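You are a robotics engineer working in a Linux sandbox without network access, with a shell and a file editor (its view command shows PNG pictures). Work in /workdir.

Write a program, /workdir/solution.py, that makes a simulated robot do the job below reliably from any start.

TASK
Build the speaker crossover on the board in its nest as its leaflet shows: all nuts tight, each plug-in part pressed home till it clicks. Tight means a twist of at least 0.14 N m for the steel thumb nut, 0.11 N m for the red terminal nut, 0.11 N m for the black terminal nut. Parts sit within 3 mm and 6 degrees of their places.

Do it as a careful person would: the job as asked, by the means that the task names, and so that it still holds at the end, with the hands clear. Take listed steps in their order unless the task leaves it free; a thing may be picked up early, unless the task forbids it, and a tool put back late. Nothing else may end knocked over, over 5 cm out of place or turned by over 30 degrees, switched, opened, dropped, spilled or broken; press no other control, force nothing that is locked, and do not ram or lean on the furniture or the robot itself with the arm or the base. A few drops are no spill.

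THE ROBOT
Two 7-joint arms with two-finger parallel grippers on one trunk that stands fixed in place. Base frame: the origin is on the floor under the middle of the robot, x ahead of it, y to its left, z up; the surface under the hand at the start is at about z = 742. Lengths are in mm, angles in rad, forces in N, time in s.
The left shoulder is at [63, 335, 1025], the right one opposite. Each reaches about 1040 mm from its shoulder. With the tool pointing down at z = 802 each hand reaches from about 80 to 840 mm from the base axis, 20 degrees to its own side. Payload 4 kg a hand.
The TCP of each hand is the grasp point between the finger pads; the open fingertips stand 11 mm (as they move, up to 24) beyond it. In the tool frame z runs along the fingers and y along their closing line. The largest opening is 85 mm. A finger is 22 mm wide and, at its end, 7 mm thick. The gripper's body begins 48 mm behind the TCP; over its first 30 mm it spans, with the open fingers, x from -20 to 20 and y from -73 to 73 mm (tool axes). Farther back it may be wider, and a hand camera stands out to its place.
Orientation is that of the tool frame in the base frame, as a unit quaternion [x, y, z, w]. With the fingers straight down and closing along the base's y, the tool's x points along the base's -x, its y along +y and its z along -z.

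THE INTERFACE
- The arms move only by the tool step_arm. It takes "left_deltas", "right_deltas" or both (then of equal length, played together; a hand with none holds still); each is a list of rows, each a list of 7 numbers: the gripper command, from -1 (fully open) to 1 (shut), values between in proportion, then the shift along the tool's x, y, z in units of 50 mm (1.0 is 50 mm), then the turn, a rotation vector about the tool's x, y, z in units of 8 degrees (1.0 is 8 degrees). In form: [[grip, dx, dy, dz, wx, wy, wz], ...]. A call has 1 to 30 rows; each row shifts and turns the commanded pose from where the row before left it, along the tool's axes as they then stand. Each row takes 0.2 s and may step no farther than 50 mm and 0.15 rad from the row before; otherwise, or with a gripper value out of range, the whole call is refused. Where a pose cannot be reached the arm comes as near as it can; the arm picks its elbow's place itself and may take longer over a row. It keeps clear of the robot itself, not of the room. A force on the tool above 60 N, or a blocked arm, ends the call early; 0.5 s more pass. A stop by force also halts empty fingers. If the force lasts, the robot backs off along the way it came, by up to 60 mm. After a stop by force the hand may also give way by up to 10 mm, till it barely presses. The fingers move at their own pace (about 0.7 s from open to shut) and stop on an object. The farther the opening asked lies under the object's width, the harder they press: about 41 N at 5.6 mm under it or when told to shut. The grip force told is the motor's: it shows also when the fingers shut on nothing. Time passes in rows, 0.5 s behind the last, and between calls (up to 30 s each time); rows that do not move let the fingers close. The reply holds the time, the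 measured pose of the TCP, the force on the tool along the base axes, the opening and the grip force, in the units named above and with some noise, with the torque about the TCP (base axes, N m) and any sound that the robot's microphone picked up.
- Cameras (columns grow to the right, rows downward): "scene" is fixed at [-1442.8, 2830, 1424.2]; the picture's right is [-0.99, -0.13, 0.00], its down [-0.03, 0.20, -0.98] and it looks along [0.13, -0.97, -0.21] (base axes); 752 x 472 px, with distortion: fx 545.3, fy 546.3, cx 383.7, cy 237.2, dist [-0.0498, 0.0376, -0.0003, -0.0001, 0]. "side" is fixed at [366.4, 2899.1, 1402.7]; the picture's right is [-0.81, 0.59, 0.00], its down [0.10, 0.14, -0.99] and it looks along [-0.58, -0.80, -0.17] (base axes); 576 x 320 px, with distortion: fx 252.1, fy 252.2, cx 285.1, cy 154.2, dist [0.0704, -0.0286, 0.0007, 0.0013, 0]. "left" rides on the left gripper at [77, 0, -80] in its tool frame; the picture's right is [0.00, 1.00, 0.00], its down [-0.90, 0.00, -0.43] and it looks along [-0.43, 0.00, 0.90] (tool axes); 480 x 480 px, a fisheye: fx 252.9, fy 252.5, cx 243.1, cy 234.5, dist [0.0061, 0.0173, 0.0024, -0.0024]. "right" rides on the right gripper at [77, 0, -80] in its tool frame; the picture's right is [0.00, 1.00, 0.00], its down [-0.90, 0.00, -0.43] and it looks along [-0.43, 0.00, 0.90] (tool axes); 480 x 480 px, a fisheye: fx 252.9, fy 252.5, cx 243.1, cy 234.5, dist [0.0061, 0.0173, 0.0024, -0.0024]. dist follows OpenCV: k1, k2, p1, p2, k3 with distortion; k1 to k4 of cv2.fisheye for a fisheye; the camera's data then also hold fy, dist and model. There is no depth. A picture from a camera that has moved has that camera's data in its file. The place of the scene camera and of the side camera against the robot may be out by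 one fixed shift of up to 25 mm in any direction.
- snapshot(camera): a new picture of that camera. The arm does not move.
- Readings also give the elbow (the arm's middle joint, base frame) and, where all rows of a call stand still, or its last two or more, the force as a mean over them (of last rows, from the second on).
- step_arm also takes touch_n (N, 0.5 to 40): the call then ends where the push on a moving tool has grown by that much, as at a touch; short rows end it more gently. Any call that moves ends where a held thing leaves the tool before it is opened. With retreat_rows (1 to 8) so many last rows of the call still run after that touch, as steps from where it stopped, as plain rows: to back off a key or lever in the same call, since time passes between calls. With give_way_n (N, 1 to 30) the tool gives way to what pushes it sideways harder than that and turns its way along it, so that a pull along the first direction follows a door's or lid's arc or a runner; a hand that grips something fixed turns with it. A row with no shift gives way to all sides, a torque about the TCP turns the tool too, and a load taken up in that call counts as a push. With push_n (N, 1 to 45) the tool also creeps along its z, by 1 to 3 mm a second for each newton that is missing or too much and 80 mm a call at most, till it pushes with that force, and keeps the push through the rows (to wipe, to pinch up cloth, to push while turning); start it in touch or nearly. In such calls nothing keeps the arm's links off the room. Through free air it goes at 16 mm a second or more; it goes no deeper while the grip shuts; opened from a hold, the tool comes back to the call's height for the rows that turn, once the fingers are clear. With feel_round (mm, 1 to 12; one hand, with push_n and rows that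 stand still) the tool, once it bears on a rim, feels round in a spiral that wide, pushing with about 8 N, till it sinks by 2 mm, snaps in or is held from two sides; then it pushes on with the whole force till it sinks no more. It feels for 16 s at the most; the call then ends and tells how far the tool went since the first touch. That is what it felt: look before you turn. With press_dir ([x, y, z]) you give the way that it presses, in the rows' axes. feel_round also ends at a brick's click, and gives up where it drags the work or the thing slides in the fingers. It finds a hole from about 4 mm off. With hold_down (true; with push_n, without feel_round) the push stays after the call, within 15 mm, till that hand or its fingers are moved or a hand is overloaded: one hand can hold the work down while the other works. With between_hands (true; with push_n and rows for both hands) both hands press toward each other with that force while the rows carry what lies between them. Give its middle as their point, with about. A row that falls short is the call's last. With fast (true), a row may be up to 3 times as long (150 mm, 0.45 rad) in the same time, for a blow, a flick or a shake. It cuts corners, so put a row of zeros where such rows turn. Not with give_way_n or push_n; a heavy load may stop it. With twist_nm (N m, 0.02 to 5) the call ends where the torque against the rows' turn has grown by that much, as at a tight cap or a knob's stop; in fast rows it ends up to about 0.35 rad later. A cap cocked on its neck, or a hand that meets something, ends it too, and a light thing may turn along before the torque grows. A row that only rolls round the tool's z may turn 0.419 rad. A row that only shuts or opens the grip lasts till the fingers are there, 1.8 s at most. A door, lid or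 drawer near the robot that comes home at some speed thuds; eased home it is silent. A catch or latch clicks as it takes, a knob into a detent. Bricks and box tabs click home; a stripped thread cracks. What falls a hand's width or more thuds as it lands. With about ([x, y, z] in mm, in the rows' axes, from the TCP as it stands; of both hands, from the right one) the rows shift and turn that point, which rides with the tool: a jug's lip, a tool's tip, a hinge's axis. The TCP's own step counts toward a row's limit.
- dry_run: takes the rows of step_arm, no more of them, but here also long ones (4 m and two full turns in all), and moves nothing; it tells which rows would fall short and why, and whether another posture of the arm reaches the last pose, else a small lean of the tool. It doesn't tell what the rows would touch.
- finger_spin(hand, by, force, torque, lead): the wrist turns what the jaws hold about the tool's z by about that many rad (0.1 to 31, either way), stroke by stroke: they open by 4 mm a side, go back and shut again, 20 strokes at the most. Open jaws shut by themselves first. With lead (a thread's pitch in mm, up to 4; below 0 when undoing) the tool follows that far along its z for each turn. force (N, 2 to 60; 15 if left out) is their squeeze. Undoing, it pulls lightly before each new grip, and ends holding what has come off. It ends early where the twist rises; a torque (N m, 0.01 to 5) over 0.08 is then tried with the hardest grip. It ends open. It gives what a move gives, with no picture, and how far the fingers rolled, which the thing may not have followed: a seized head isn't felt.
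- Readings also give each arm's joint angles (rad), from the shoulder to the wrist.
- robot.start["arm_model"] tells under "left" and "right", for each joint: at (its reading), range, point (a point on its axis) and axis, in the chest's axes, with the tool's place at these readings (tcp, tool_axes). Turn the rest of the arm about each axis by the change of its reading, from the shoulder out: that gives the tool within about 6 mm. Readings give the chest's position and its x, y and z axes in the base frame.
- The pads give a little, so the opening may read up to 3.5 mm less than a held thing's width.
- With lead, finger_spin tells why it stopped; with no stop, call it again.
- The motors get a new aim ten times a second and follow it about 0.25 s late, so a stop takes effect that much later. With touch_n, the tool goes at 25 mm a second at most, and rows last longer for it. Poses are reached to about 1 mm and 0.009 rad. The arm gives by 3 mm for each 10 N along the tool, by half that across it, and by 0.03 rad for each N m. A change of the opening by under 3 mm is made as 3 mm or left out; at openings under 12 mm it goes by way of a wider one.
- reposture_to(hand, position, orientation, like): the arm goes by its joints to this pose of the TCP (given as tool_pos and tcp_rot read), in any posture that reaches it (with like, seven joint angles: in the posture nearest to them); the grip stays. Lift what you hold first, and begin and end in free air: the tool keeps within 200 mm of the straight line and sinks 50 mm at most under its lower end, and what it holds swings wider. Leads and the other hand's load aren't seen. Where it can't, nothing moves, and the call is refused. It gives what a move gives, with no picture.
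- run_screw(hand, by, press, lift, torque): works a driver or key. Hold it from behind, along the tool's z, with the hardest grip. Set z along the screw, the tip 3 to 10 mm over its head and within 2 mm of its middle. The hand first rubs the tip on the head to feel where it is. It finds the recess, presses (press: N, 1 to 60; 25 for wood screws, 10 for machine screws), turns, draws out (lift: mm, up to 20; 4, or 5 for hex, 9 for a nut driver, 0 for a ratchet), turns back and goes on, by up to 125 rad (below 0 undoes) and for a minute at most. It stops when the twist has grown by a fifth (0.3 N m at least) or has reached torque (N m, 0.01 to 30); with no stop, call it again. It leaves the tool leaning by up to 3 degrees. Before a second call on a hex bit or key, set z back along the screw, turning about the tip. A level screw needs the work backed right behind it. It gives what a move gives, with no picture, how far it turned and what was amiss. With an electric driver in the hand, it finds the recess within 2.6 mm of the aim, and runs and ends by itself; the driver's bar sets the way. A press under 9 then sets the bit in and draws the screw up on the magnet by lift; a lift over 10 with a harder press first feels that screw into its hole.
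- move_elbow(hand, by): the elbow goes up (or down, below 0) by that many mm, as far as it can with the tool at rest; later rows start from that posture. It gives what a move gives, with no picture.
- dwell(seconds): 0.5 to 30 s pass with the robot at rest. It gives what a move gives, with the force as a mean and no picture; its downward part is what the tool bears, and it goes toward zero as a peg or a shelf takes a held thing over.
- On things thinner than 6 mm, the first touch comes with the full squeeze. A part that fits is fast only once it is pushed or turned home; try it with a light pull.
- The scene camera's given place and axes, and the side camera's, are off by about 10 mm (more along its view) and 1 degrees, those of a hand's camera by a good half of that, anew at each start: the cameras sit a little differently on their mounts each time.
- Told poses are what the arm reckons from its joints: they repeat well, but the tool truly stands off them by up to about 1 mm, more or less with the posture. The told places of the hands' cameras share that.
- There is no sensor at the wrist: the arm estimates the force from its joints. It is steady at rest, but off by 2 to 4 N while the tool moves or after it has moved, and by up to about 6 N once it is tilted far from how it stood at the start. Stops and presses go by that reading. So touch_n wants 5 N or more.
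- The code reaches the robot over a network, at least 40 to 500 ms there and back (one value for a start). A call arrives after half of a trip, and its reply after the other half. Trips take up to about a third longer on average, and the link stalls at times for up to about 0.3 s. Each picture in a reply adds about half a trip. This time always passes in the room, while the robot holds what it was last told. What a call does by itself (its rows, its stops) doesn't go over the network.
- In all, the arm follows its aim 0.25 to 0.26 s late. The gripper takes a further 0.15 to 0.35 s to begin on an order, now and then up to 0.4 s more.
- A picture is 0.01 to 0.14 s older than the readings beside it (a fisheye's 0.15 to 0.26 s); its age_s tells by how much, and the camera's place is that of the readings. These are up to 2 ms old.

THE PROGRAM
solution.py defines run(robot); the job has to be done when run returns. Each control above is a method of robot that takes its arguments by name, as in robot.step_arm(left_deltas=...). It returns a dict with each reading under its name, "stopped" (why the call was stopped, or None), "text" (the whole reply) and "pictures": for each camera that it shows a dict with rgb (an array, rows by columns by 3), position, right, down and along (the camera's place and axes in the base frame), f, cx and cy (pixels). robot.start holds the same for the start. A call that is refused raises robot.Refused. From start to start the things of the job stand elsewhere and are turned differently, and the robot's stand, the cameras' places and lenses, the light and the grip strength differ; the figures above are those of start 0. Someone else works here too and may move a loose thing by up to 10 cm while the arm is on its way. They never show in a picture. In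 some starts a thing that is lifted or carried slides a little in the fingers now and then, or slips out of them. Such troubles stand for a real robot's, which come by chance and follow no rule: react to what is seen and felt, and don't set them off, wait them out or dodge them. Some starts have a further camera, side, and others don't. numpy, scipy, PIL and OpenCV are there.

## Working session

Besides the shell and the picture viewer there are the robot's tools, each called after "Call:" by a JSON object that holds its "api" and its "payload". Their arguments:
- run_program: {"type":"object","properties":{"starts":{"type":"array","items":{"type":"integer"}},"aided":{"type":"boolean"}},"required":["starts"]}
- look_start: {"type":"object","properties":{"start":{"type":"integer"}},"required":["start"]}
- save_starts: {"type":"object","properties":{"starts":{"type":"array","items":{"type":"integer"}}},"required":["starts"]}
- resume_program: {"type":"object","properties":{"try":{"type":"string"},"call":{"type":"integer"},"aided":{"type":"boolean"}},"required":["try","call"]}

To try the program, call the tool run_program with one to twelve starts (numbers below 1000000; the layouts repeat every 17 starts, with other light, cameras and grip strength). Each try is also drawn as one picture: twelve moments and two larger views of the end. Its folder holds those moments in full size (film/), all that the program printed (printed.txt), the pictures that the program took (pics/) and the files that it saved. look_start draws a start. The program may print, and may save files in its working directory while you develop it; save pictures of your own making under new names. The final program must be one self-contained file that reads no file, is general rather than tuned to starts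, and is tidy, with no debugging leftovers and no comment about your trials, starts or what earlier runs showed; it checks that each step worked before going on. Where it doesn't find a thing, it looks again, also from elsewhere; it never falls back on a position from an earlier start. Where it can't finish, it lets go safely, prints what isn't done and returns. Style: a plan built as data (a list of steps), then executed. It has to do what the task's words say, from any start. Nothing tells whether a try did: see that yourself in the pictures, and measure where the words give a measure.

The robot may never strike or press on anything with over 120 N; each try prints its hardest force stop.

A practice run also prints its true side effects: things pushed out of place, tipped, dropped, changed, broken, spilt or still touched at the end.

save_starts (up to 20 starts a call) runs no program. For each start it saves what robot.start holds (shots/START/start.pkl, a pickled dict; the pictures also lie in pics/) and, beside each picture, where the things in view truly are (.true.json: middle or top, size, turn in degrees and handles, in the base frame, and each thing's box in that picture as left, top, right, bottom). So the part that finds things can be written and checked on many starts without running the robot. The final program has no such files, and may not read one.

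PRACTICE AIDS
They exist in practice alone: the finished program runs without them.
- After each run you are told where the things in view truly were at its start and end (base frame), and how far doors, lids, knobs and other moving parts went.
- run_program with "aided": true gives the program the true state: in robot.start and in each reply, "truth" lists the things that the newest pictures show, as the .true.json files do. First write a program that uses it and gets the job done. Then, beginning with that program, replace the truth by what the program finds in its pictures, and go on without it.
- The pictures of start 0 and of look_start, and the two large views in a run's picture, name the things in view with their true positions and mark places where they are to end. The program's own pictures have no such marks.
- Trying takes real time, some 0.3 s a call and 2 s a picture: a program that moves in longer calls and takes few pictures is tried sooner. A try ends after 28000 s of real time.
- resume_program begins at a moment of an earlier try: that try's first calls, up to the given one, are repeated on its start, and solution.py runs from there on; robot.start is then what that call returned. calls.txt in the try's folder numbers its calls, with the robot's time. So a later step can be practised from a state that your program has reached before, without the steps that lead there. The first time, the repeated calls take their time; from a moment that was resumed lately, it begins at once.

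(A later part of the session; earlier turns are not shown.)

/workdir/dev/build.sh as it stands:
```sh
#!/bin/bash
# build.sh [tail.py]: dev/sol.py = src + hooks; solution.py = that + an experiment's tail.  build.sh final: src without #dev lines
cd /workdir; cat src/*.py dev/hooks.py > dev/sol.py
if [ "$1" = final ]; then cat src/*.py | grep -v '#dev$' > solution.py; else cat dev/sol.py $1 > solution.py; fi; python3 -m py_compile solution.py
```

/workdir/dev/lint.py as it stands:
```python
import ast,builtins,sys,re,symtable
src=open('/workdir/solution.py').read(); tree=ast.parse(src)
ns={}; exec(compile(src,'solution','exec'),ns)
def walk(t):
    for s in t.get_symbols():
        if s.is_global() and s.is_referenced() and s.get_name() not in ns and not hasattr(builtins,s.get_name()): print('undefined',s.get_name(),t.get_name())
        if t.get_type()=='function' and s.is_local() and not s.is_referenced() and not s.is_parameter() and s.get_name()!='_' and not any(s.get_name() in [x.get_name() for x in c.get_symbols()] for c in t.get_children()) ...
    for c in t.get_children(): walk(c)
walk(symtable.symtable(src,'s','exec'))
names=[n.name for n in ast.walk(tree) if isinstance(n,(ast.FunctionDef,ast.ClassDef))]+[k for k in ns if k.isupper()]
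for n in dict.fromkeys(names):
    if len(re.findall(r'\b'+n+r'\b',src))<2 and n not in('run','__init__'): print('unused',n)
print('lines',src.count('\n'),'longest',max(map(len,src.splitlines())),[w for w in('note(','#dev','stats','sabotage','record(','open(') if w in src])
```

```bash
cd /workdir && cat src/55_bench.py
```

```text
# ------------------------------------------------------------------ the workplace


NEST = Solid.spanning((-99, -144, -60), (99, 144, 5))
BENCH_TOP = Solid.spanning((-375, -463, -60), (400, 1500, BENCH_LEVEL))
MAT = Solid.spanning((MAT_EDGE, -MAT_HALF_WIDTH, -60), (400, 1500, MAT_LEVEL))
GREY_MAT = Solid.spanning((MAT_EDGE - 5, MAT_HALF_WIDTH - 5, -60), (400, 1500, MAT_LEVEL + 5))
# What stands round the nest, in the board's frame, with some room to spare.
FURNITURE = [BENCH_TOP, MAT,
             Solid.spanning((-99, -144, -60), (99, 144, 2)),
             *(Solid.spanning((99 * x, 144 * y, 0), (66 * x, 111 * y, 5)) for x in (-1, 1) for y in (-1, 1)),
             *(Solid(frame((step.x, step.y, 0)), np.r_[step.kind.half[[1, 0]] + SOCKET_WALL + 1, 5.5]) for step in SOCKETS),
             Solid.spanning((-1500, -900, -760), (900, -457, 1500)),
             Solid.spanning((370, -900, -760), (900, 1500, 1500)),
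             Solid.spanning((-1500, -900, -760), (-505, -60, 1500)),
             Solid.spanning((-130, 420, -60), (115, 1500, 0)),
             Solid.spanning((-150, 528, -60), (115, 1500, 70)),
             Solid.spanning((210, 533, -60), (400, 1500, 260))]
ROBOT_STAND = Solid.spanning((-200, -450, 0), (160, 450, 880))
HOVER = 80.0        # of the empty fingers over the board
CARRY = 32.0        # of a carried part over the bench
LETTING_GO = 9.0


def on_mat(points):
    """Which points of the board's frame are over the mat."""
    return (points[..., 0] > MAT_EDGE) & (points[..., 1] > -MAT_HALF_WIDTH)


class Bench:
    """What is known of the board, the leaflet and the parts."""

    def __init__(self, board):
        self.board = board
        self.leaflet = LEAFLET.grown(np.array([0, 150, 0])).within(leaflet_frame(board, 150, 0, 0))
        self.loose = []
        self.suspects = []      # room to keep out of round a part that is yet to be made out
        self.blocked = []       # spots where something was felt to lie
        self.done = []

    def place_of(self, step, bottom):
        """The frame of a step's part, its label facing the robot, with its underside at a height over the board."""
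        return self.board @ frame((step.x, step.y, bottom + step.kind.half[2]), turn((0, 0, -90)))

    def level(self, position):
        """The height of the mat or the bare bench at a place."""
        return self.board[2, 3] + np.where(on_mat(apply(inverse(self.board), position)), MAT_LEVEL, BENCH_LEVEL)

    def lies_flat(self, solid):
        return np.ptp(self.level(solid.grown(1).skin(15))) == 0

    def settled(self, part):
        """The part exactly level on the bench, if it is nearly so; else None."""
        axes = part.levelled()
        level = frame((*part.frame[:2, 3], self.level(part.frame[:3, 3]) + abs(axes[2]) @ part.kind.half), axes)
        lean = max(angle_between(*pair) for pair in [*zip(axes.T, part.frame[:3, :3].T)][2 * part.kind.round:])
        near = abs(level[2, 3] - part.frame[2, 3]) < 3 and lean < 7
        return Part(part.kind, level) if near and self.lies_flat(part.solid) else None

    def unaccounted(self):
        """The kinds of the parts that are neither on the board nor known to lie somewhere."""
        kinds = [step.kind for step in PLAN if step not in self.done]
        for part in self.loose:
            kinds.remove(part.kind)
        return kinds

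    def parts(self, but=None):
        """The solids of the parts that are on the board or known to lie about."""
        return ([Part(step.kind, self.place_of(step, step.seat)).solid for step in self.done]
                + [part.solid for part in self.loose if part is not but])

    def things(self, but=None):
        """The same, and the studs and terminal posts."""
        studs = [Solid.spanning((step.x - radius, step.y - radius, 0), (step.x + radius, step.y + radius, top), round=True)
                 for step in PLAN if step.action == "screw"
                 for radius, top in [(3, step.entry)] + [(7, step.seat)] * (step.kind is not THUMB_NUT)]
        return [stud.within(self.board) for stud in studs] + self.parts(but)

    def screens(self, but=None):
        """What may hide a part."""
        return [BENCH_TOP.within(self.board), NEST.grown(-4).within(self.board), self.leaflet, *self.parts(but)]

    def unrest(self, part):
        """How far a part, were it there, would be sunk into other things or hang in the air."""
        points = part.skin(4)
        sunk = -min(solid.gaps(points).min() for solid in [MAT.within(self.board), *self.screens()])
        return max(sunk - 1, min(solid.gaps(points).min() for solid in self.obstacles()) - 1, 0)

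    def obstacles(self, but=None, margin=3):
        return ([solid.within(self.board) for solid in FURNITURE] + [ROBOT_STAND, self.leaflet.grown(2)] + self.suspects
                + [solid.grown(margin) for solid in self.things(but)])

    def hover_over(self, tool):
        return lifted(tool, max(0, self.board[2, 3] + HOVER - apply(tool, (0, 0, 24))[2]))


# ------------------------------------------------------------------ planning moves and grasps


@dataclass
class Hold:
    """How a part sits in the hand."""

    kind: Kind
    frame: np.ndarray
    width: float
    opening: float
    hindered: bool = False     # whether it has met something early on its way down

    @property
    def solid(self):
        return Solid(self.frame, self.kind.half, self.kind.round)


@dataclass
class Visit:
    """A frame for the tool, and the frame and joints from which it is reached straight down."""

    tool: np.ndarray
    hover: np.ndarray
    joints: np.ndarray


@dataclass
class Move:
    """A part taken up, and where it is set down again unless it is ready to be mounted."""

    hold: Hold
    take: Visit
    put: Visit = None

    @property
    def taken(self):
        return Part(self.hold.kind, self.take.tool @ self.hold.frame)


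def closing_lines(part, slope=0.15):
    """The lines along which jaws can close on a part, if nearly level, with the part's width along each."""
    lines = [(side * axis, width) for axis, width in zip(part.frame[:3, :3].T, part.kind.size) for side in (1, -1)]
    if part.kind.round:
        lines[:4] = [(part.frame[:3, :3] @ outward, part.kind.size[1]) for outward in circle(0, 1, 36)[1]]
    least = min(abs(line[2]) for line, _ in lines)
    return sorted((one for one in lines if abs(one[0][2]) < least + slope), key=lambda one: round(abs(one[0][2]), 1))


def diagonals(part):
    """The same from corner to corner, for a box that can't be reached otherwise."""
    sides = [] if part.kind.round else closing_lines(part)
    corners = [one * length + other * width for (one, length), (other, width) in itertools.combinations(sides, 2)
               if abs(one @ other) < 0.5]
    return [(unit(corner), np.linalg.norm(corner) - 0.8) for corner in corners]


def grasp(part, axes, width, floors, aside):
    """The tool's frame for a grasp whose fingertips keep their distance from some of the part's faces.

    `floors` holds that distance with the direction, seen from the part's middle, of each such face.
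    """
    tip = axes @ (aside, 0, 8)
    for distance, way in floors:
        most = part.reach(way) - distance - FINGER_HALF_WIDTH * abs(way @ axes[:, 0])
        tip -= way * max(0, tip @ way - most)
    return frame(part.frame[:3, 3] + tip - fingertip(width) * axes[:, 2], axes)


def hold_after(part, tool, width, opening):
    """How the part will sit once the jaws have centred it and, unless they meet its corners, squared it."""
    held = inverse(tool) @ part.frame
    axes = held[:3, :3]
    if part.kind.round:
        level = np.array([0, 1.0, 0]) if width == part.kind.size[1] else np.cross((0, 1, 0), tool[2, :3])
        axes = axes @ turn(UP * (heading(level @ axes) - 90))
    axes = squared(axes, np.array([0, 1.0, 0])) if width in part.kind.size else axes
    return Hold(part.kind, frame(held[:3, 3] * (1, 0, 1), axes), width, opening)


def has_purchase(hold):
    """Whether both pads bear on the part well inside their rims."""
    points = Part(hold.kind, hold.frame).skin(2)
    covered = (abs(points[:, 0]) < FINGER_HALF_WIDTH - 1.5) & (points[:, 2] < fingertip(hold.width) - 3)
    return all((covered & (side * points[:, 1] > (side * points[:, 1]).max() - 0.5)).any() for side in (1, -1))


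class Planner:
    """Finds postures, routes and grasps that keep hand and arm clear of everything."""

    def __init__(self, chain, bench):
        self.chain = chain
        self.bench = bench
        self.patience = 0
        self.least_bend = ELBOW_AT_EASE     # of the elbow, when a part is taken
        self.hub = chain.posture(frame(apply(bench.board, (-90, 40, 200)), hand_axes(180)), 0)

    def posture_is_clear(self, joints, opening, solids, load=None):
        tool, links = self.chain.links(joints)
        return (is_clear(links, LINK_RADIUS, solids) and hand_is_clear(tool, opening, solids)
                and (load is None or is_clear(apply(tool, load.skin(15)), 8, solids)))

    def line_is_clear(self, start, end, opening, solids, load=None):
        count = int(abs(end - start) @ (16, 16, 10, 12, 8, 8, 5)) + 3
        return all(self.posture_is_clear(joints, opening, solids, load)
                   for joints in np.linspace(start, end, count)[1:-1])

    def hub_for(self, joints):
        return np.r_[self.hub[:6], joints[6]]

    def way_out(self, joints, opening, solids, load=None):
        """Clear postures that lead from this one to the hub, backing out first if need be; or None."""
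        tool = self.chain.forward(joints)[0]
        for back in (0, 100, 200):
            way = [joints, self.chain.settle(joints, tool @ frame((0, 0, -back)))]
            if self.chain.comfortable(way[1]):
                way.append(self.hub_for(way[1]))
                if all(self.line_is_clear(*leg, opening, solids, load) for leg in zip(way, way[1:])):
                    return way
        return None

    def route(self, start, end, opening, solids, load=None):
        """The postures to go through on the way from one posture to another, the latter included."""
        if self.line_is_clear(start, end, opening, solids, load):
            return [end]
        out, back = (self.way_out(joints, opening, solids, load) or [joints, self.hub_for(joints)] for joints in (start, end))
        way, stops = out[1:] + back[::-1], [start]
        while way:
            skip = next((index for index in range(len(way) - 1, 0, -1)
                         if self.line_is_clear(stops[-1], way[index], opening, solids, load)), 0)
            stops.append(way[skip])
            way = way[skip + 1:]
        return stops[1:]

    def in_pieces(self, way):
        """Postures along a way, so close together that the robot has no leeway between them."""
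        postures = [way[0]]
        for start, end in zip(way, way[1:]):
            count = int(max(abs(end - start) / (0.12, 0.15, 0.3, 0.25, 0.4, 0.4, 0.7))) + 1
            postures.extend(np.linspace(start, end, count + 1)[1:])
        return postures

    def low_way(self, corners, hold, solids):
        """Postures along a way, bent so that the held part goes straight and no higher than it has to; or None."""
        middle, load = hold.frame[:3, 3], hold.solid.skin(15)
        postures, tools = corners[:1], [self.chain.forward(corners[0])[0]]
        for leg in zip(corners, corners[1:]):
            pieces = self.in_pieces(leg)
            bowed = [self.chain.forward(joints)[0] for joints in pieces]
            places = np.linspace(apply(bowed[0], middle), apply(bowed[-1], middle), len(bowed))
            tools += [frame(place - tool[:3, :3] @ middle, tool[:3, :3]) for tool, place in zip(bowed, places)][1:]
            postures += pieces[1:]

        def passes(path, lift):
            return all(hand_is_clear(lifted(tool, lift - 8), hold.width, solids)
                       and is_clear(apply(lifted(tool, lift - 8), load), 4, solids) for tool in path)

        paths = [[start, *frames_between(start, end, 15)] for start, end in zip(tools, tools[1:])]
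        lifts = [next((lift for lift in range(0, 130, 10) if passes(path, lift)), 130) for path in paths]
        way = [self.chain.settle(joints, lifted(tool, lift))
               for joints, tool, lift in zip(postures, tools, np.maximum([0, *lifts], [*lifts, 0]))]
        legs = list(zip(way, way[1:]))
        if (all(map(self.chain.comfortable, way)) and all(abs(end - start).max() < 0.9 for start, end in legs)
                and all(self.line_is_clear(*leg, hold.width, solids, hold.solid) for leg in legs)):
            return way[lifts[0] == 0:]
        return None

    def carrying(self, start, visit, height, hold):
        """The postures that bring a held part over a visit's frame, to that height at the least."""
        solids = self.bench.obstacles(margin=6)
        goal = lifted(visit.tool, height)
        end = self.chain.settle(visit.joints, goal)
        ways = [[start, end]]
        for shift in ((0, 0, 0), (0, 70, 0), (70, 0, 0), (70, 70, 0)):
            if (level := self.chain.posture(frame(goal[:3, 3] + shift, hand_axes(180)), 0)) is not None:
                ways.append([start, np.r_[level[:6], start[6]], np.r_[level[:6], end[6]], end])
        for corners in ways:
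            if way := self.low_way(corners, hold, solids):
                return way
        note('high way')  #dev
        above = self.chain.settle(start, self.bench.hover_over(self.chain.forward(start)[0]))
        above = start if above is None else above
        return self.in_pieces([above, *self.route(above, visit.joints, hold.width, solids, hold.solid)])

    def visit(self, tool, openings, solids, hover=None, least_bend=0):
        """A clear way to the tool's frame for the jaws at these openings, or None."""
        hover = self.bench.hover_over(tool) if hover is None else hover
        path = frames_between(hover, tool, 12)
        if not all(hand_is_clear(goal, opening, solids) for goal in path[::-1] for opening in openings):
            return None
        for swing in (0, 0.45, -0.45, 0.9, -0.9):
            joints = self.chain.posture(hover, swing)
            below = None if joints is None else self.chain.follow(joints, path)
            if (below and all(one[3] > least_bend and is_clear(self.chain.links(one)[1], LINK_RADIUS, solids)
                              for one in (joints, below[-1]))
                    and self.way_out(joints, max(openings), solids)):
                return Visit(tool, hover, joints)
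        return None

    def takes(self, part, choices, solids, spares=(16, LETTING_GO)):
        """The moves that take the part, for choices of (line, width, tilt, floors, aside)."""
        for spare, (line, width, tilt, floors, aside) in itertools.product(spares, choices):
            tool = grasp(part, hand_axes(heading(line) - 90, tilt), width, floors, aside)
            hold = hold_after(part, tool, width, round(2 * part.reach(tool[:3, 1])) + spare)
            if has_purchase(hold) and (visit := self.visit(tool, (hold.opening, width), solids, least_bend=self.least_bend)):
                yield Move(hold, visit)

    def mounting_move(self, part, solids):
        """An upright grasp from which the part can go on the board."""
        kind = part.kind
        if part.turns_to_go or not self.bench.settled(part):
            return None
        choices = [(line, width, 0, [(kind.size[2] - kind.grip_depth, -UP)], 0) for line, width in closing_lines(part)
                   if kind.round or abs(line @ part.frame[:3, 1]) > 0.9]
        return next(self.takes(part, sorted(choices, key=lambda choice: choice[0][1]), solids), None)

    def free_spots(self, part):
        """Places with room round them, where the arm moves at ease; the best first."""
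        places = apply(self.bench.board, plane_grid((-240, -300), (101, 301), 20, 0).reshape(-1, 3))
        places[:, 2] = self.bench.level(places)
        room = np.min([solid.gaps(places + 12 * UP) for solid in self.bench.obstacles(part)[2:]], 0)
        reach = np.linalg.norm((places - self.chain.shoulder)[:, :2], axis=1)
        merit = np.minimum(room, 80) - 0.3 * abs(reach - 480) - 0.08 * np.linalg.norm(places - part.frame[:3, 3], axis=1)
        spots = []
        for index in np.argsort(-merit):
            if (room[index] > part.kind.half.max() + 18 and len(spots) < 8
                    and all(np.linalg.norm(places[index] - spot) > 70 for spot in spots + self.bench.blocked)
                    and self.bench.lies_flat(Solid(frame(places[index]), np.full(3, part.kind.half.max() + 12)))):
                spots.append(places[index])
        return spots

    def puts(self, hold, axes, spots, solids):
        """The ways to set a held part down with its axes like these but for the heading, and how it then lies."""
        height = abs(axes[2]) @ hold.kind.half
        for spot, yaw in itertools.product(spots, range(0, 360, 20)):
            lying = frame(spot + height * UP, turn((0, 0, yaw)) @ axes)
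            if visit := self.visit(lying @ inverse(hold.frame), (hold.opening, hold.width), solids):
                yield visit, Part(hold.kind, lying)

    def turning_moves(self, part, solids):
        """The moves that turn a part a quarter towards upright, with the axes it gets."""
        for tilt, (line, width) in itertools.product((-38, 52, -32, 58, -44, 46), closing_lines(part)):
            tipping = turn(-np.sign(tilt) * 90 * unit(line * (1, 1, 0)))
            if Part(part.kind, frame(axes=part.levelled(tipping))).turns_to_go == part.turns_to_go - 1:
                choice = (line, width, tilt, [(2.5, -UP), (2.5, -UP @ tipping)], 0)
                for move in itertools.islice(self.takes(part, [choice], solids), 1):
                    yield move, move.taken.levelled(tipping)

    def shifting_moves(self, part, solids, tight):
        """The moves that only shift a part; in a tight place also with less room and off its middle."""
        lines = closing_lines(part, 0.5 if tight else 0.15)
        tilts, asides = (0, 15, -15, 28, -28, 40, 52), (0, 4, -4, 8, -8, 12, -12) if tight else (0,)
        floors = (2.5, 6, 10, 15, 20) if tight or not self.bench.settled(part) else (2.5,)
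        for aside, tilt, (line, width) in [*itertools.product(asides, tilts, lines),
                                           *itertools.product([0], tilts, diagonals(part))]:
            choices = [(line, width, tilt, [(floor, -UP)], aside) for floor in floors]
            for move in itertools.islice(self.takes(part, choices, solids, (6,) if tight else (16, LETTING_GO)), 1):
                yield move, move.taken.levelled()

    def first_move(self, part, original, shifts, tight=False):
        """The first of the moves that bring a part into the hand upright, with so many shifts at most."""
        solids = self.bench.obstacles(original)
        if move := self.mounting_move(part, solids):
            return move
        options = [(self.turning_moves(part, solids), shifts)] * (part.turns_to_go > 0)
        options += [(self.shifting_moves(part, self.bench.obstacles(original, 1.5) if tight else solids, tight), shifts - 1)]
        for moves, shifts_left in options[:None if shifts else -1]:
            spots = self.free_spots(original)
            for move, axes in itertools.islice(moves, 4):
                for put, after in itertools.islice(self.puts(move.hold, axes, spots, solids), 12):
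                    self.patience -= 1
                    if self.patience < 0:
                        return None
                    if self.first_move(after, original, shifts_left):
                        return Move(move.hold, move.take, put)
        return None

    def next_move(self, part):
        """The simplest way to begin with a part; or None."""
        for shifts, tight, bend in ((0, False, ELBOW_AT_EASE), (1, False, ELBOW_AT_EASE),
                                    (1, False, ELBOW_BARELY_BENT), (2, False, ELBOW_BARELY_BENT), (1, True, ELBOW_BARELY_BENT)):
            self.patience, self.least_bend = 200, bend
            if move := self.first_move(part, part, shifts, tight):
                return move
        return None

    def setting_down(self, hold, axes):
        """A visit that leaves a held part, with its axes like these, at a free spot; or None."""
        spots = self.free_spots(Part(hold.kind, self.bench.board))
        return next((visit for visit, _ in self.puts(hold, axes, spots, self.bench.obstacles())), None)

    def mounting(self, step, hold):
        """A visit that brings a held part home; or None."""
        place, solids = self.bench.place_of(step, step.seat), self.bench.obstacles(margin=0.5)
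        yaw = heading(-(place @ inverse(hold.frame))[:, 0])
        for spin in np.array([180, 210, 150, 270, 90]) - yaw if step.kind.round else (0, 180):
            tool = place @ nudge((0, 0, 0, 0, 0, spin)) @ inverse(hold.frame)
            if visit := self.visit(tool, (hold.width + LETTING_GO,), solids):
                return visit
        return None

    def vantage(self, point, yaw, tilt, spot):
        """A place for the open hand with a point at that spot of the tool's frame, or as nearly so as can be; or None."""
        solids = self.bench.obstacles()
        for side, back, lean in itertools.product((0, 180, 90, -90), (0, 25, 60), (0, 15, -15)):
            axes = hand_axes(yaw + side, tilt + lean)
            tool = frame(point - axes @ (spot + back * unit(spot - CAMERA_MOUNT[:3, 3])), axes)
            if visit := self.visit(tool, (FULL_OPENING,), solids, hover=tool):
                return visit
        return None
```

```bash
cd /workdir && cat src/70_job.py
```

```text
# ------------------------------------------------------------------ doing the job

# Where the hand goes to look for the board: the TCP in the base frame.
LOOKOUTS = [(560, -450, 980), (480, -300, 1020), (480, -600, 1020), (620, -450, 1050)]
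# Pictures to take: the point looked at in the board's frame, the hand's yaw and tilt, and the point in the tool's frame.
BOARD_TOUR = [((0, 0, 0), yaw, tilt, (40, 0, 115)) for yaw, tilt in
              ((0, -25), (90, 20), (90, -20), (270, 20), (270, -20), (180, 20), (180, -5))]
BENCH_TOUR = [((x, y, 0), 180, 8, (40, 0, 185))
              for x, ys in ((160, (270, -20, -290)), (-30, (-290, -20, 270)), (-200, (270, -20, -290))) for y in ys]
BENCH_CORNERS = np.array([(-375, -463), (400, 420)])
# A part that has found its stud or socket sinks by itself to less than this above its seat.
CAUGHT = {"slide": 2.5, "screw": 8.0, "plug": 3.5}
# A part that was felt or heard to go home must also be seen less than this above its seat.
HOME = {"slide": 2.0, "screw": 2.0, "plug": 7.0}
# Shares of a part's outline that lie on edges of a picture.
CLEARLY_SEEN, BARELY_SEEN = 0.58, 0.35
TWIST_TO_SPARE = 0.07
ATTEMPTS = 8


class Lost(Trouble):
    """A loose part is not where it was seen."""


class Builder:
    """Carries out the steps of the plan and checks each of them."""

    def __init__(self, robot):
        self.arm = Arm(robot)
        self.bench = None
        self.planner = None
        self.hold = None
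        self.clue = None        # where a missing part was last
        self.inspected = None   # the part that was last made out from all sides

    # ---- getting about

    def must(self, worked):
        """Gives up the attempt if a move was stopped or the held part is gone."""
        if self.hold and self.arm.opening < self.hold.width - 4:
            kind, self.hold, self.clue = self.hold.kind, None, self.arm.tool[:3, 3]
            raise Trouble(f"the {kind.name} slipped out")
        if not worked:
            raise Trouble(f"the arm did not get there ({self.arm.stopped})")

    def rise(self):
        """Takes the hand straight up to where it is clear of the parts."""
        hover = self.bench.hover_over(self.arm.tool)
        if self.arm.height_over(hover) < -2:
            self.must(self.arm.slide(hover, 15) or self.arm.height_over(hover) > -15)

    def travel(self, joints):
        for stop in self.planner.route(self.arm.joints, joints, self.arm.opening, self.bench.obstacles()):
            self.must(self.arm.swing(stop))

    def carry(self, visit, height):
        """Brings the held part to that height over a visit's frame, on a way from which it can't fall far."""
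        for stop in self.planner.carrying(self.arm.joints, visit, height, self.hold):
            self.sabotage()  #dev
            self.must(self.arm.swing(stop))

    # ---- looking

    def tour(self, stops):
        """Takes a picture at each stop that the hand can get to."""
        self.arm.jaws(FULL_OPENING)
        views = []
        for point, yaw, tilt, spot in stops:
            if visit := self.planner.vantage(apply(self.bench.board, point), yaw, tilt, spot):
                self.travel(visit.joints)
                views.append(self.arm.look())
        return views

    def survey(self, lookout):
        """Finds the board from a lookout, then measures it and what lies round it; tells whether that worked."""
        if self.planner:
            self.travel(self.arm.chain.home)
        self.must(self.arm.slide(frame(lookout, hand_axes(0, -10)), 40))
        if (board := spot_board(self.arm.look())) is None:
            return False
        self.bench = bench = Bench(board)
        self.planner = Planner(self.arm.chain, bench)
        close, wide = self.tour(BOARD_TOUR), self.tour(BENCH_TOUR)
        board, mount_error, support = calibrate(close, wide, board)
        note('board', board[:3, 3], heading(board[:, 0]), support)  #dev
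        if support < 0.6:
            return False
        bench.board, self.arm.mount_error = board, mount_error
        bench.leaflet = find_leaflet(wide, board)
        bench.loose = find_parts(wide, bench.unaccounted(), bench, *BENCH_CORNERS, any_stance=False)
        for part in self.bench.loose: note('found', part)  #dev
        return True

    def get_ready(self):
        self.arm.park_other_arm()
        if not any(map(self.survey, LOOKOUTS)):
            raise Trouble("the board is not to be seen")

    def inspect(self, kind, place):
        """Looks at a place from all sides; the part of that kind that lies there, or None."""
        point = apply(inverse(self.bench.board), place)
        self.bench.suspects = [Solid(frame(place), np.linalg.norm(kind.half) + np.array([10, 10, 8]), round=True)]
        try:
            views = self.tour([(point, yaw, -15, (-5, 0, 50)) for yaw in (45, 135, 225, 315)] + [(point, 180, 12, (40, 0, 60))])
        finally:
            self.bench.suspects = []
        if len(views) < 3:
            return None
        part, merit = fit_anywhere(views, kind, place, self.bench)
        note('inspected', kind.name, place, part, merit, fit_anywhere.stats, truth=part, bench=self.bench)  #dev
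        return (self.bench.settled(part) or part) if merit > 0.5 else None

    def search(self, step):
        """Looks for a step's part: round the place where it was last, then all over the bench from two sides."""
        bench, kind, tours = self.bench, step.kind, []
        if self.clue is not None:
            middle = apply(inverse(bench.board), self.clue)[:2]
            point = (*np.clip(middle, (-220, -340), (170, 300)), 0)
            at_home = [bench.place_of(step, step.seat + 2)[:3, 3]] * bool(np.hypot(*middle - (step.x, step.y)) < 30)
            tours.append(([(point, yaw, -10, (25, 0, 130)) for yaw in (270, 180, 90, 0)],
                          np.clip([middle - 160, middle + 160], *BENCH_CORNERS), at_home))
        tours += [([(point, yaw + side, tilt, spot) for point, yaw, tilt, spot in BENCH_TOUR], BENCH_CORNERS, [])
                  for side in (0, 90)]
        for stops, corners, hunches in tours:
            views = self.tour(stops)
            outlined = [part.frame[:3, 3] for part in find_parts(views, [kind], bench, *corners, any_stance=True)]
            for place in outlined + colour_spots(views, kind, bench, *corners)[:3] + hunches:
                note('search', kind.name, len(outlined), place, colour_spots.bulk[:4], np.array(corners).ravel(), bench=bench)  #dev
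                if part := self.inspect(kind, place):
                    self.inspected = part
                    bench.loose.insert(0, part)
                    return part
        raise Trouble(f"the {kind.name} is not to be found")

    def see_again(self, part):
        """Updates a loose part's frame from a new picture; tells how well the picture bears it out."""
        view, screens = self.arm.look(), self.bench.screens(part)[1:]
        seen, support = fit_resting([view], part, self.bench, screens, (7, 4, 2))
        note('see', seen, round(support, 2), six_between(part.frame, seen.frame), truth=seen)  #dev
        if support > CLEARLY_SEEN:
            part.frame = seen.frame
            part.backwards += legibility(view, part.turned(0, 180), screens) - legibility(view, part, screens)
        return support

    def see_board(self, view, step, screen):
        """The shift of the board round a step's place, as this picture shows it past the step's part."""
        board = self.bench.board
        outline = board_outline(view, board, [solid.grown(1) for solid in [*self.bench.things(), screen]], self.bench.done)
        outline = outline.only(np.hypot(*(outline.points[:, :2] - (step.x, step.y)).T) < 110)
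        place = board @ frame((step.x, step.y, 0))

        def shift(six):
            return place @ nudge(six) @ inverse(place)

        change, support = fit_outlines([view], [outline], lambda view, six: inverse(view.camera) @ shift(six) @ board,
                                       (1, 1, 0.5, 0, 0, 0.3), (4, 2, 2))
        note('local', change, round(support, 2), len(outline.points))  #dev
        return shift(change * (support > 0.5))

    def see_hold(self, view):
        """Checks in a picture that the held part has not slid in the fingers."""
        hold = self.hold
        across = np.cross((0, 1, 0), unit((hold.frame - CAMERA_MOUNT)[:3, 3]))

        def seen(view, change):
            return inverse(view.camera) @ view.tool @ moved(hold.frame, np.r_[change[0] * across + (0, change[1], 0), 0, change[2], 0])

        outline = part_outline(view, Part(hold.kind, view.tool @ hold.frame))
        (slide, aside, pitch), support = fit_outlines([view], [outline], seen, (3, 0.5, 3), (6, 3, 2))
        note('hold', slide, aside, pitch, support, truth=Part(hold.kind, view.tool @ hold.frame))  #dev
        if support < 0.4 or abs(slide) > 1.6 or abs(pitch) > 6:
            raise Trouble(f"the {hold.kind.name} has slid in the fingers")
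        hold.frame[1, 3] = aside

    def see_mounted(self, view, step):
        """The height of a step's part over its seat; None if the picture doesn't show it at its place."""
        home = self.bench.place_of(step, step.seat)
        home = self.see_board(view, step, Part(step.kind, home).solid) @ home
        fits = [fit_part([view], Part(step.kind, lifted(home, height)), [NEST.within(self.bench.board)],
                         (0.4, 0.4, 2, 1, 1, 1), (3, 2)) for height in np.arange(0, CAUGHT[step.action] + 1, 3)]
        part, support = max(fits, key=lambda fit: fit[1])
        note('mounted', six_between(home, part.frame), support, colour_misfit([view], part, self.bench), truth=part)  #dev
        return part.frame[2, 3] - home[2, 3] if support > 0.45 else None

    # ---- handling loose parts

    def take(self, part, move):
        """Grasps a part and lifts it; False if it is too far from where the move expects it."""
        arm, planned, sure = self.arm, part.frame, part is self.inspected
        arm.jaws(move.hold.opening)
        self.travel(move.take.joints)

        def grasp_now():
            twist = 0 if part.kind.round and abs(planned[2, 2]) > 0.9 else heading((part.frame @ inverse(planned))[:, 0])
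            return frame(part.frame[:3, 3], turn((0, 0, twist))) @ frame(-planned[:3, 3]) @ move.take.tool

        if self.see_again(part) < CLEARLY_SEEN and not sure:
            raise Lost
        if abs(six_between(move.take.tool, grasp_now())).max() > 5:
            return False
        self.must(arm.slide(lifted(grasp_now(), 45), 20))
        if not arm.slide(lifted(grasp_now(), 7), 5, touch_n=12) or (self.see_again(part) < BARELY_SEEN and not sure):
            raise Lost
        arm.slide(grasp_now(), 2, touch_n=8)
        arm.jaws(0)
        if abs(arm.opening - move.hold.width + 0.3) > 1.3:
            arm.jaws(move.hold.opening)
            raise Lost
        self.hold = hold_after(part, arm.tool, move.hold.width, move.hold.opening)
        note('backwards', part.backwards, not move.put)  #dev
        if part.backwards > 0 and not move.put:
            self.hold.frame = self.hold.frame @ nudge((0, 0, 0, 0, 0, 180))
        self.bench.loose.remove(part)
        self.must(arm.slide(lifted(arm.tool, CARRY), 16))
        return True

    def release(self, opening):
        self.must(True)
        self.hold = None
        self.arm.jaws(opening)

    def put(self, visit, lying):
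        """Sets the held part down so that it lies like this. If it touches early at two spots, it hangs low in the fingers."""
        tool = frame(lying[:3, 3] - visit.tool[:3, :3] @ self.hold.frame[:3, 3], visit.tool[:3, :3])
        self.carry(visit, CARRY)
        height = self.arm.lower(tool)
        self.must(True)
        if height > 7 and not self.hold.hindered:
            self.hold.hindered = True
            self.bench.blocked.append(lying[:3, 3])
            raise Trouble(f"something is in the way of the {self.hold.kind.name}")
        part = Part(self.hold.kind, lifted(self.arm.tool @ self.hold.frame, -height))
        self.release(self.hold.opening)
        self.bench.loose.insert(0, part)
        self.see_again(part)
        self.rise()

    def fetch(self, step):
        """Gets a step's part into the hand, upright; by way of a free spot if need be."""
        kind = step.kind
        for _ in range(12):
            if kind in self.bench.unaccounted():
                self.search(step)
            part = next(one for one in self.bench.loose if one.kind is kind)
            if not (move := self.planner.next_move(part)):
                raise Trouble(f"the {kind.name} is out of reach")
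            note('move', part, move.hold.width, move.take.joints, move.put and move.put.joints)  #dev
            try:
                if self.take(part, move):
                    if not move.put:
                        return
                    self.put(move.put, move.put.tool @ move.hold.frame)
            except Lost:
                note('lost')  #dev
                self.bench.loose.remove(part)
                self.clue = part.frame[:3, 3]
                self.rise()
        raise Trouble(f"the {kind.name} could not be taken")

    def free_hand(self):
        """Backs off, and sets down what the hand still holds."""
        self.rise()
        if self.hold:
            axes = Part(self.hold.kind, self.arm.tool @ self.hold.frame).levelled()
            if not (visit := self.planner.setting_down(self.hold, axes)):
                raise Trouble(f"there is no room to put the {self.hold.kind.name} down")
            self.put(visit, visit.tool @ self.hold.frame)

    # ---- mounting parts

    def reach_over(self, part, depth, opening):
        """The tool's frame, upright at its present yaw, with the fingertips so deep below a part's top."""
        height = part.kind.half[2] - depth + fingertip(opening)
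        return lifted(frame(part.frame[:3, 3], squared(self.arm.tool[:3, :3], UP)), height)

    def grip_on(self, part, height):
        """Brings the open jaws round a part that stands so high over its seat."""
        kind = part.kind
        self.must(self.arm.slide(lifted(self.reach_over(part, kind.grip_depth, kind.size[1]), height), 4, touch_n=10))

    def set_on(self, step, visit):
        """Brings the held part onto its stud or into its socket; returns it as it is to be, and its height over that."""
        arm, planned, above = self.arm, visit.tool @ self.hold.frame, step.entry - step.seat + 15
        arm.clicked = False
        self.carry(visit, above)
        for _ in range(2):
            self.must(arm.slide(lifted(visit.tool, above), 15))
            view = arm.look()
            self.see_hold(view)
            home = Part(step.kind, self.see_board(view, step, self.hold.solid.within(view.tool)) @ planned)
            tool = home.frame @ inverse(self.hold.frame)
            for height in (8, 4, 2):
                self.must(arm.slide(lifted(tool, step.entry - step.seat + height), 2, touch_n=10))
            note('lined up', six_between(tool, arm.tool))  #dev
            if arm.lower(tool) > CAUGHT[step.action]:
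                note('MISSED', six_between(tool, arm.tool))  #dev
                self.must(True)
                arm.press([10], feel_round=2.5)
            note('set on', six_between(tool, arm.tool))  #dev
            self.must(True)
            if arm.height_over(tool) < CAUGHT[step.action] and np.hypot(*six_between(tool, arm.tool)[:2]) < 4:
                return home, arm.height_over(tool)
        raise Trouble(f"the {step.kind.name} does not go on")

    def slide(self, step, home, height):
        """Pushes a coil or disc down its stud, if it has not gone down by itself."""
        if not self.hold:
            self.arm.jaws(0)
            self.arm.press([12])
        return True

    def screw(self, step, home, height):
        """Spins a nut down until, twice running, the twist rises to more than it has to be."""
        arm, tight = self.arm, 0
        for _ in range(8):
            self.release(step.kind.size[1] + LETTING_GO)
            self.grip_on(home, max(0, height))
            tight = tight + 1 if arm.spin(1 if tight else 16, step.twist + TWIST_TO_SPARE) else 0
            note('spun', arm.tool[:3, 3] - self.reach_over(home, step.kind.grip_depth, step.kind.size[1])[:3, 3], tight)  #dev
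            if tight == 2 or arm.opening < step.kind.size[1] - 4:
                break
            height -= THREAD_PITCH * arm.reply["fingers rolled"] / (2 * np.pi)
        return tight == 2

    def plug(self, step, home, height):
        """Presses a part home till it clicks: in the grip, or else harder with the shut fingers on its top."""
        arm = self.arm
        if self.hold:
            arm.press([18, 30])
        if arm.clicked and self.hold:
            return True
        self.release(step.kind.size[1] + LETTING_GO)
        top = self.reach_over(home, 0, 0)
        self.must(arm.slide(lifted(top, 12), 8))
        arm.jaws(0)
        arm.lower(top)
        note('on top', arm.height_over(top))  #dev
        arm.press([35, 45, 45])
        note('pressed', arm.clicked, arm.height_over(top))  #dev
        self.must(arm.slide(lifted(top, 8), 4))
        return arm.clicked

    def recover(self, step):
        """Searches for a step's part. If it is at its place, returns it as it is to be, and its height over that."""
        self.rise()
        part, place = self.search(step), self.bench.place_of(step, step.seat)
        shift = (part.frame - place)[:3, 3]
        if np.hypot(*shift[:2]) > 2.5 or shift[2] > CAUGHT[step.action] or part.frame[2, 2] < 0.99:
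            return None, None
        note('AT HOME', shift)  #dev
        self.bench.loose.remove(part)
        return Part(step.kind, frame(place[:3, 3] + shift * (1, 1, 0), place[:3, :3])), shift[2]

    def do(self, step):
        """Carries out a step and checks it; after a mishap it takes the step up where it stands."""
        arm, kind, visit, height, self.clue = self.arm, step.kind, None, None, None
        for _ in range(ATTEMPTS):
            try:
                self.free_hand()
                if visit and height is None and kind in self.bench.unaccounted():
                    home, height = self.recover(step)
                if height is None:
                    self.fetch(step)
                    if not (visit := self.planner.mounting(step, self.hold)):
                        raise Trouble(f"there is no room for the hand at the {kind.name}'s place")
                    home, height = self.set_on(step, visit)
                else:
                    arm.jaws(kind.size[1] + LETTING_GO)
                    self.travel(visit.joints)
                    self.grip_on(home, max(0, height))
                felt_home = getattr(self, step.action)(step, home, height)
                self.release(kind.size[1] + LETTING_GO)
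                self.must(arm.slide(self.reach_over(home, -15, kind.size[1]), 8))
                height, self.clue = self.see_mounted(arm.look(), step), home.frame[:3, 3]
                if step.action == "plug" and not felt_home:
                    height = None
                if height is None:
                    home, height = self.recover(step)
                if felt_home and height is not None and height < HOME[step.action]:
                    self.bench.done.append(step)
                    return
                raise Trouble(f"the {kind.name} is not home")
            except Trouble as trouble:
                note('TROUBLE', trouble)  #dev
                reason = trouble
        raise reason

    def finish(self):
        """Leaves the hand empty and open, well over the bench."""
        if self.planner:
            self.free_hand()
            self.arm.jaws(FULL_OPENING)
            self.travel(self.planner.hub_for(self.arm.joints))

    def sabotage(self): pass  #dev


def run(robot):
    robot = record(robot)  #dev
    builder, to_do = Builder(robot), list(PLAN)
    try:
        builder.get_ready()
        while to_do:
            note('STEP', len(PLAN) - len(to_do), to_do[0].kind.name)  #dev
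            builder.do(to_do[0])
            to_do.pop(0)
    except Exception as trouble:    # whatever it was, the hand still has to let go safely
        note(__import__('traceback').format_exc())  #dev
        print(f"Stopped: {trouble}")
    for _ in range(3):
        try:
            builder.finish()
            break
        except Exception as trouble:
            print(f"While letting go: {trouble}")
    print("Not done: " + ", ".join(f"{step.action} {step.kind.name}" for step in to_do) if to_do else "All parts are on.")
    robot.save()  #dev
```

```bash
cd /workdir && dev/build.sh final && python3 dev/lint.py; grep -n '#dev\|note(\|sabotage\|record(' solution.py; wc -l solution.py; cp solution.py tmp/solution_017.py
```

```text
undefined step top
undefined yaw top
undefined tilt top
undefined x top
undefined ys top
undefined y top
unused local tip fingers
unused local line match_edges
unused local marks misfit
unused local slope find_leaflet
unused local shows colour_misfit
unused local letters lettering
unused local field edge_matcher
unused local kind mounting_move
unused local aside shifting_moves
unused local tilt shifting_moves
unused local line shifting_moves
unused local width shifting_moves
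unused local point search
unused local side search
lines 1883 longest 135 []
1883 solution.py
```

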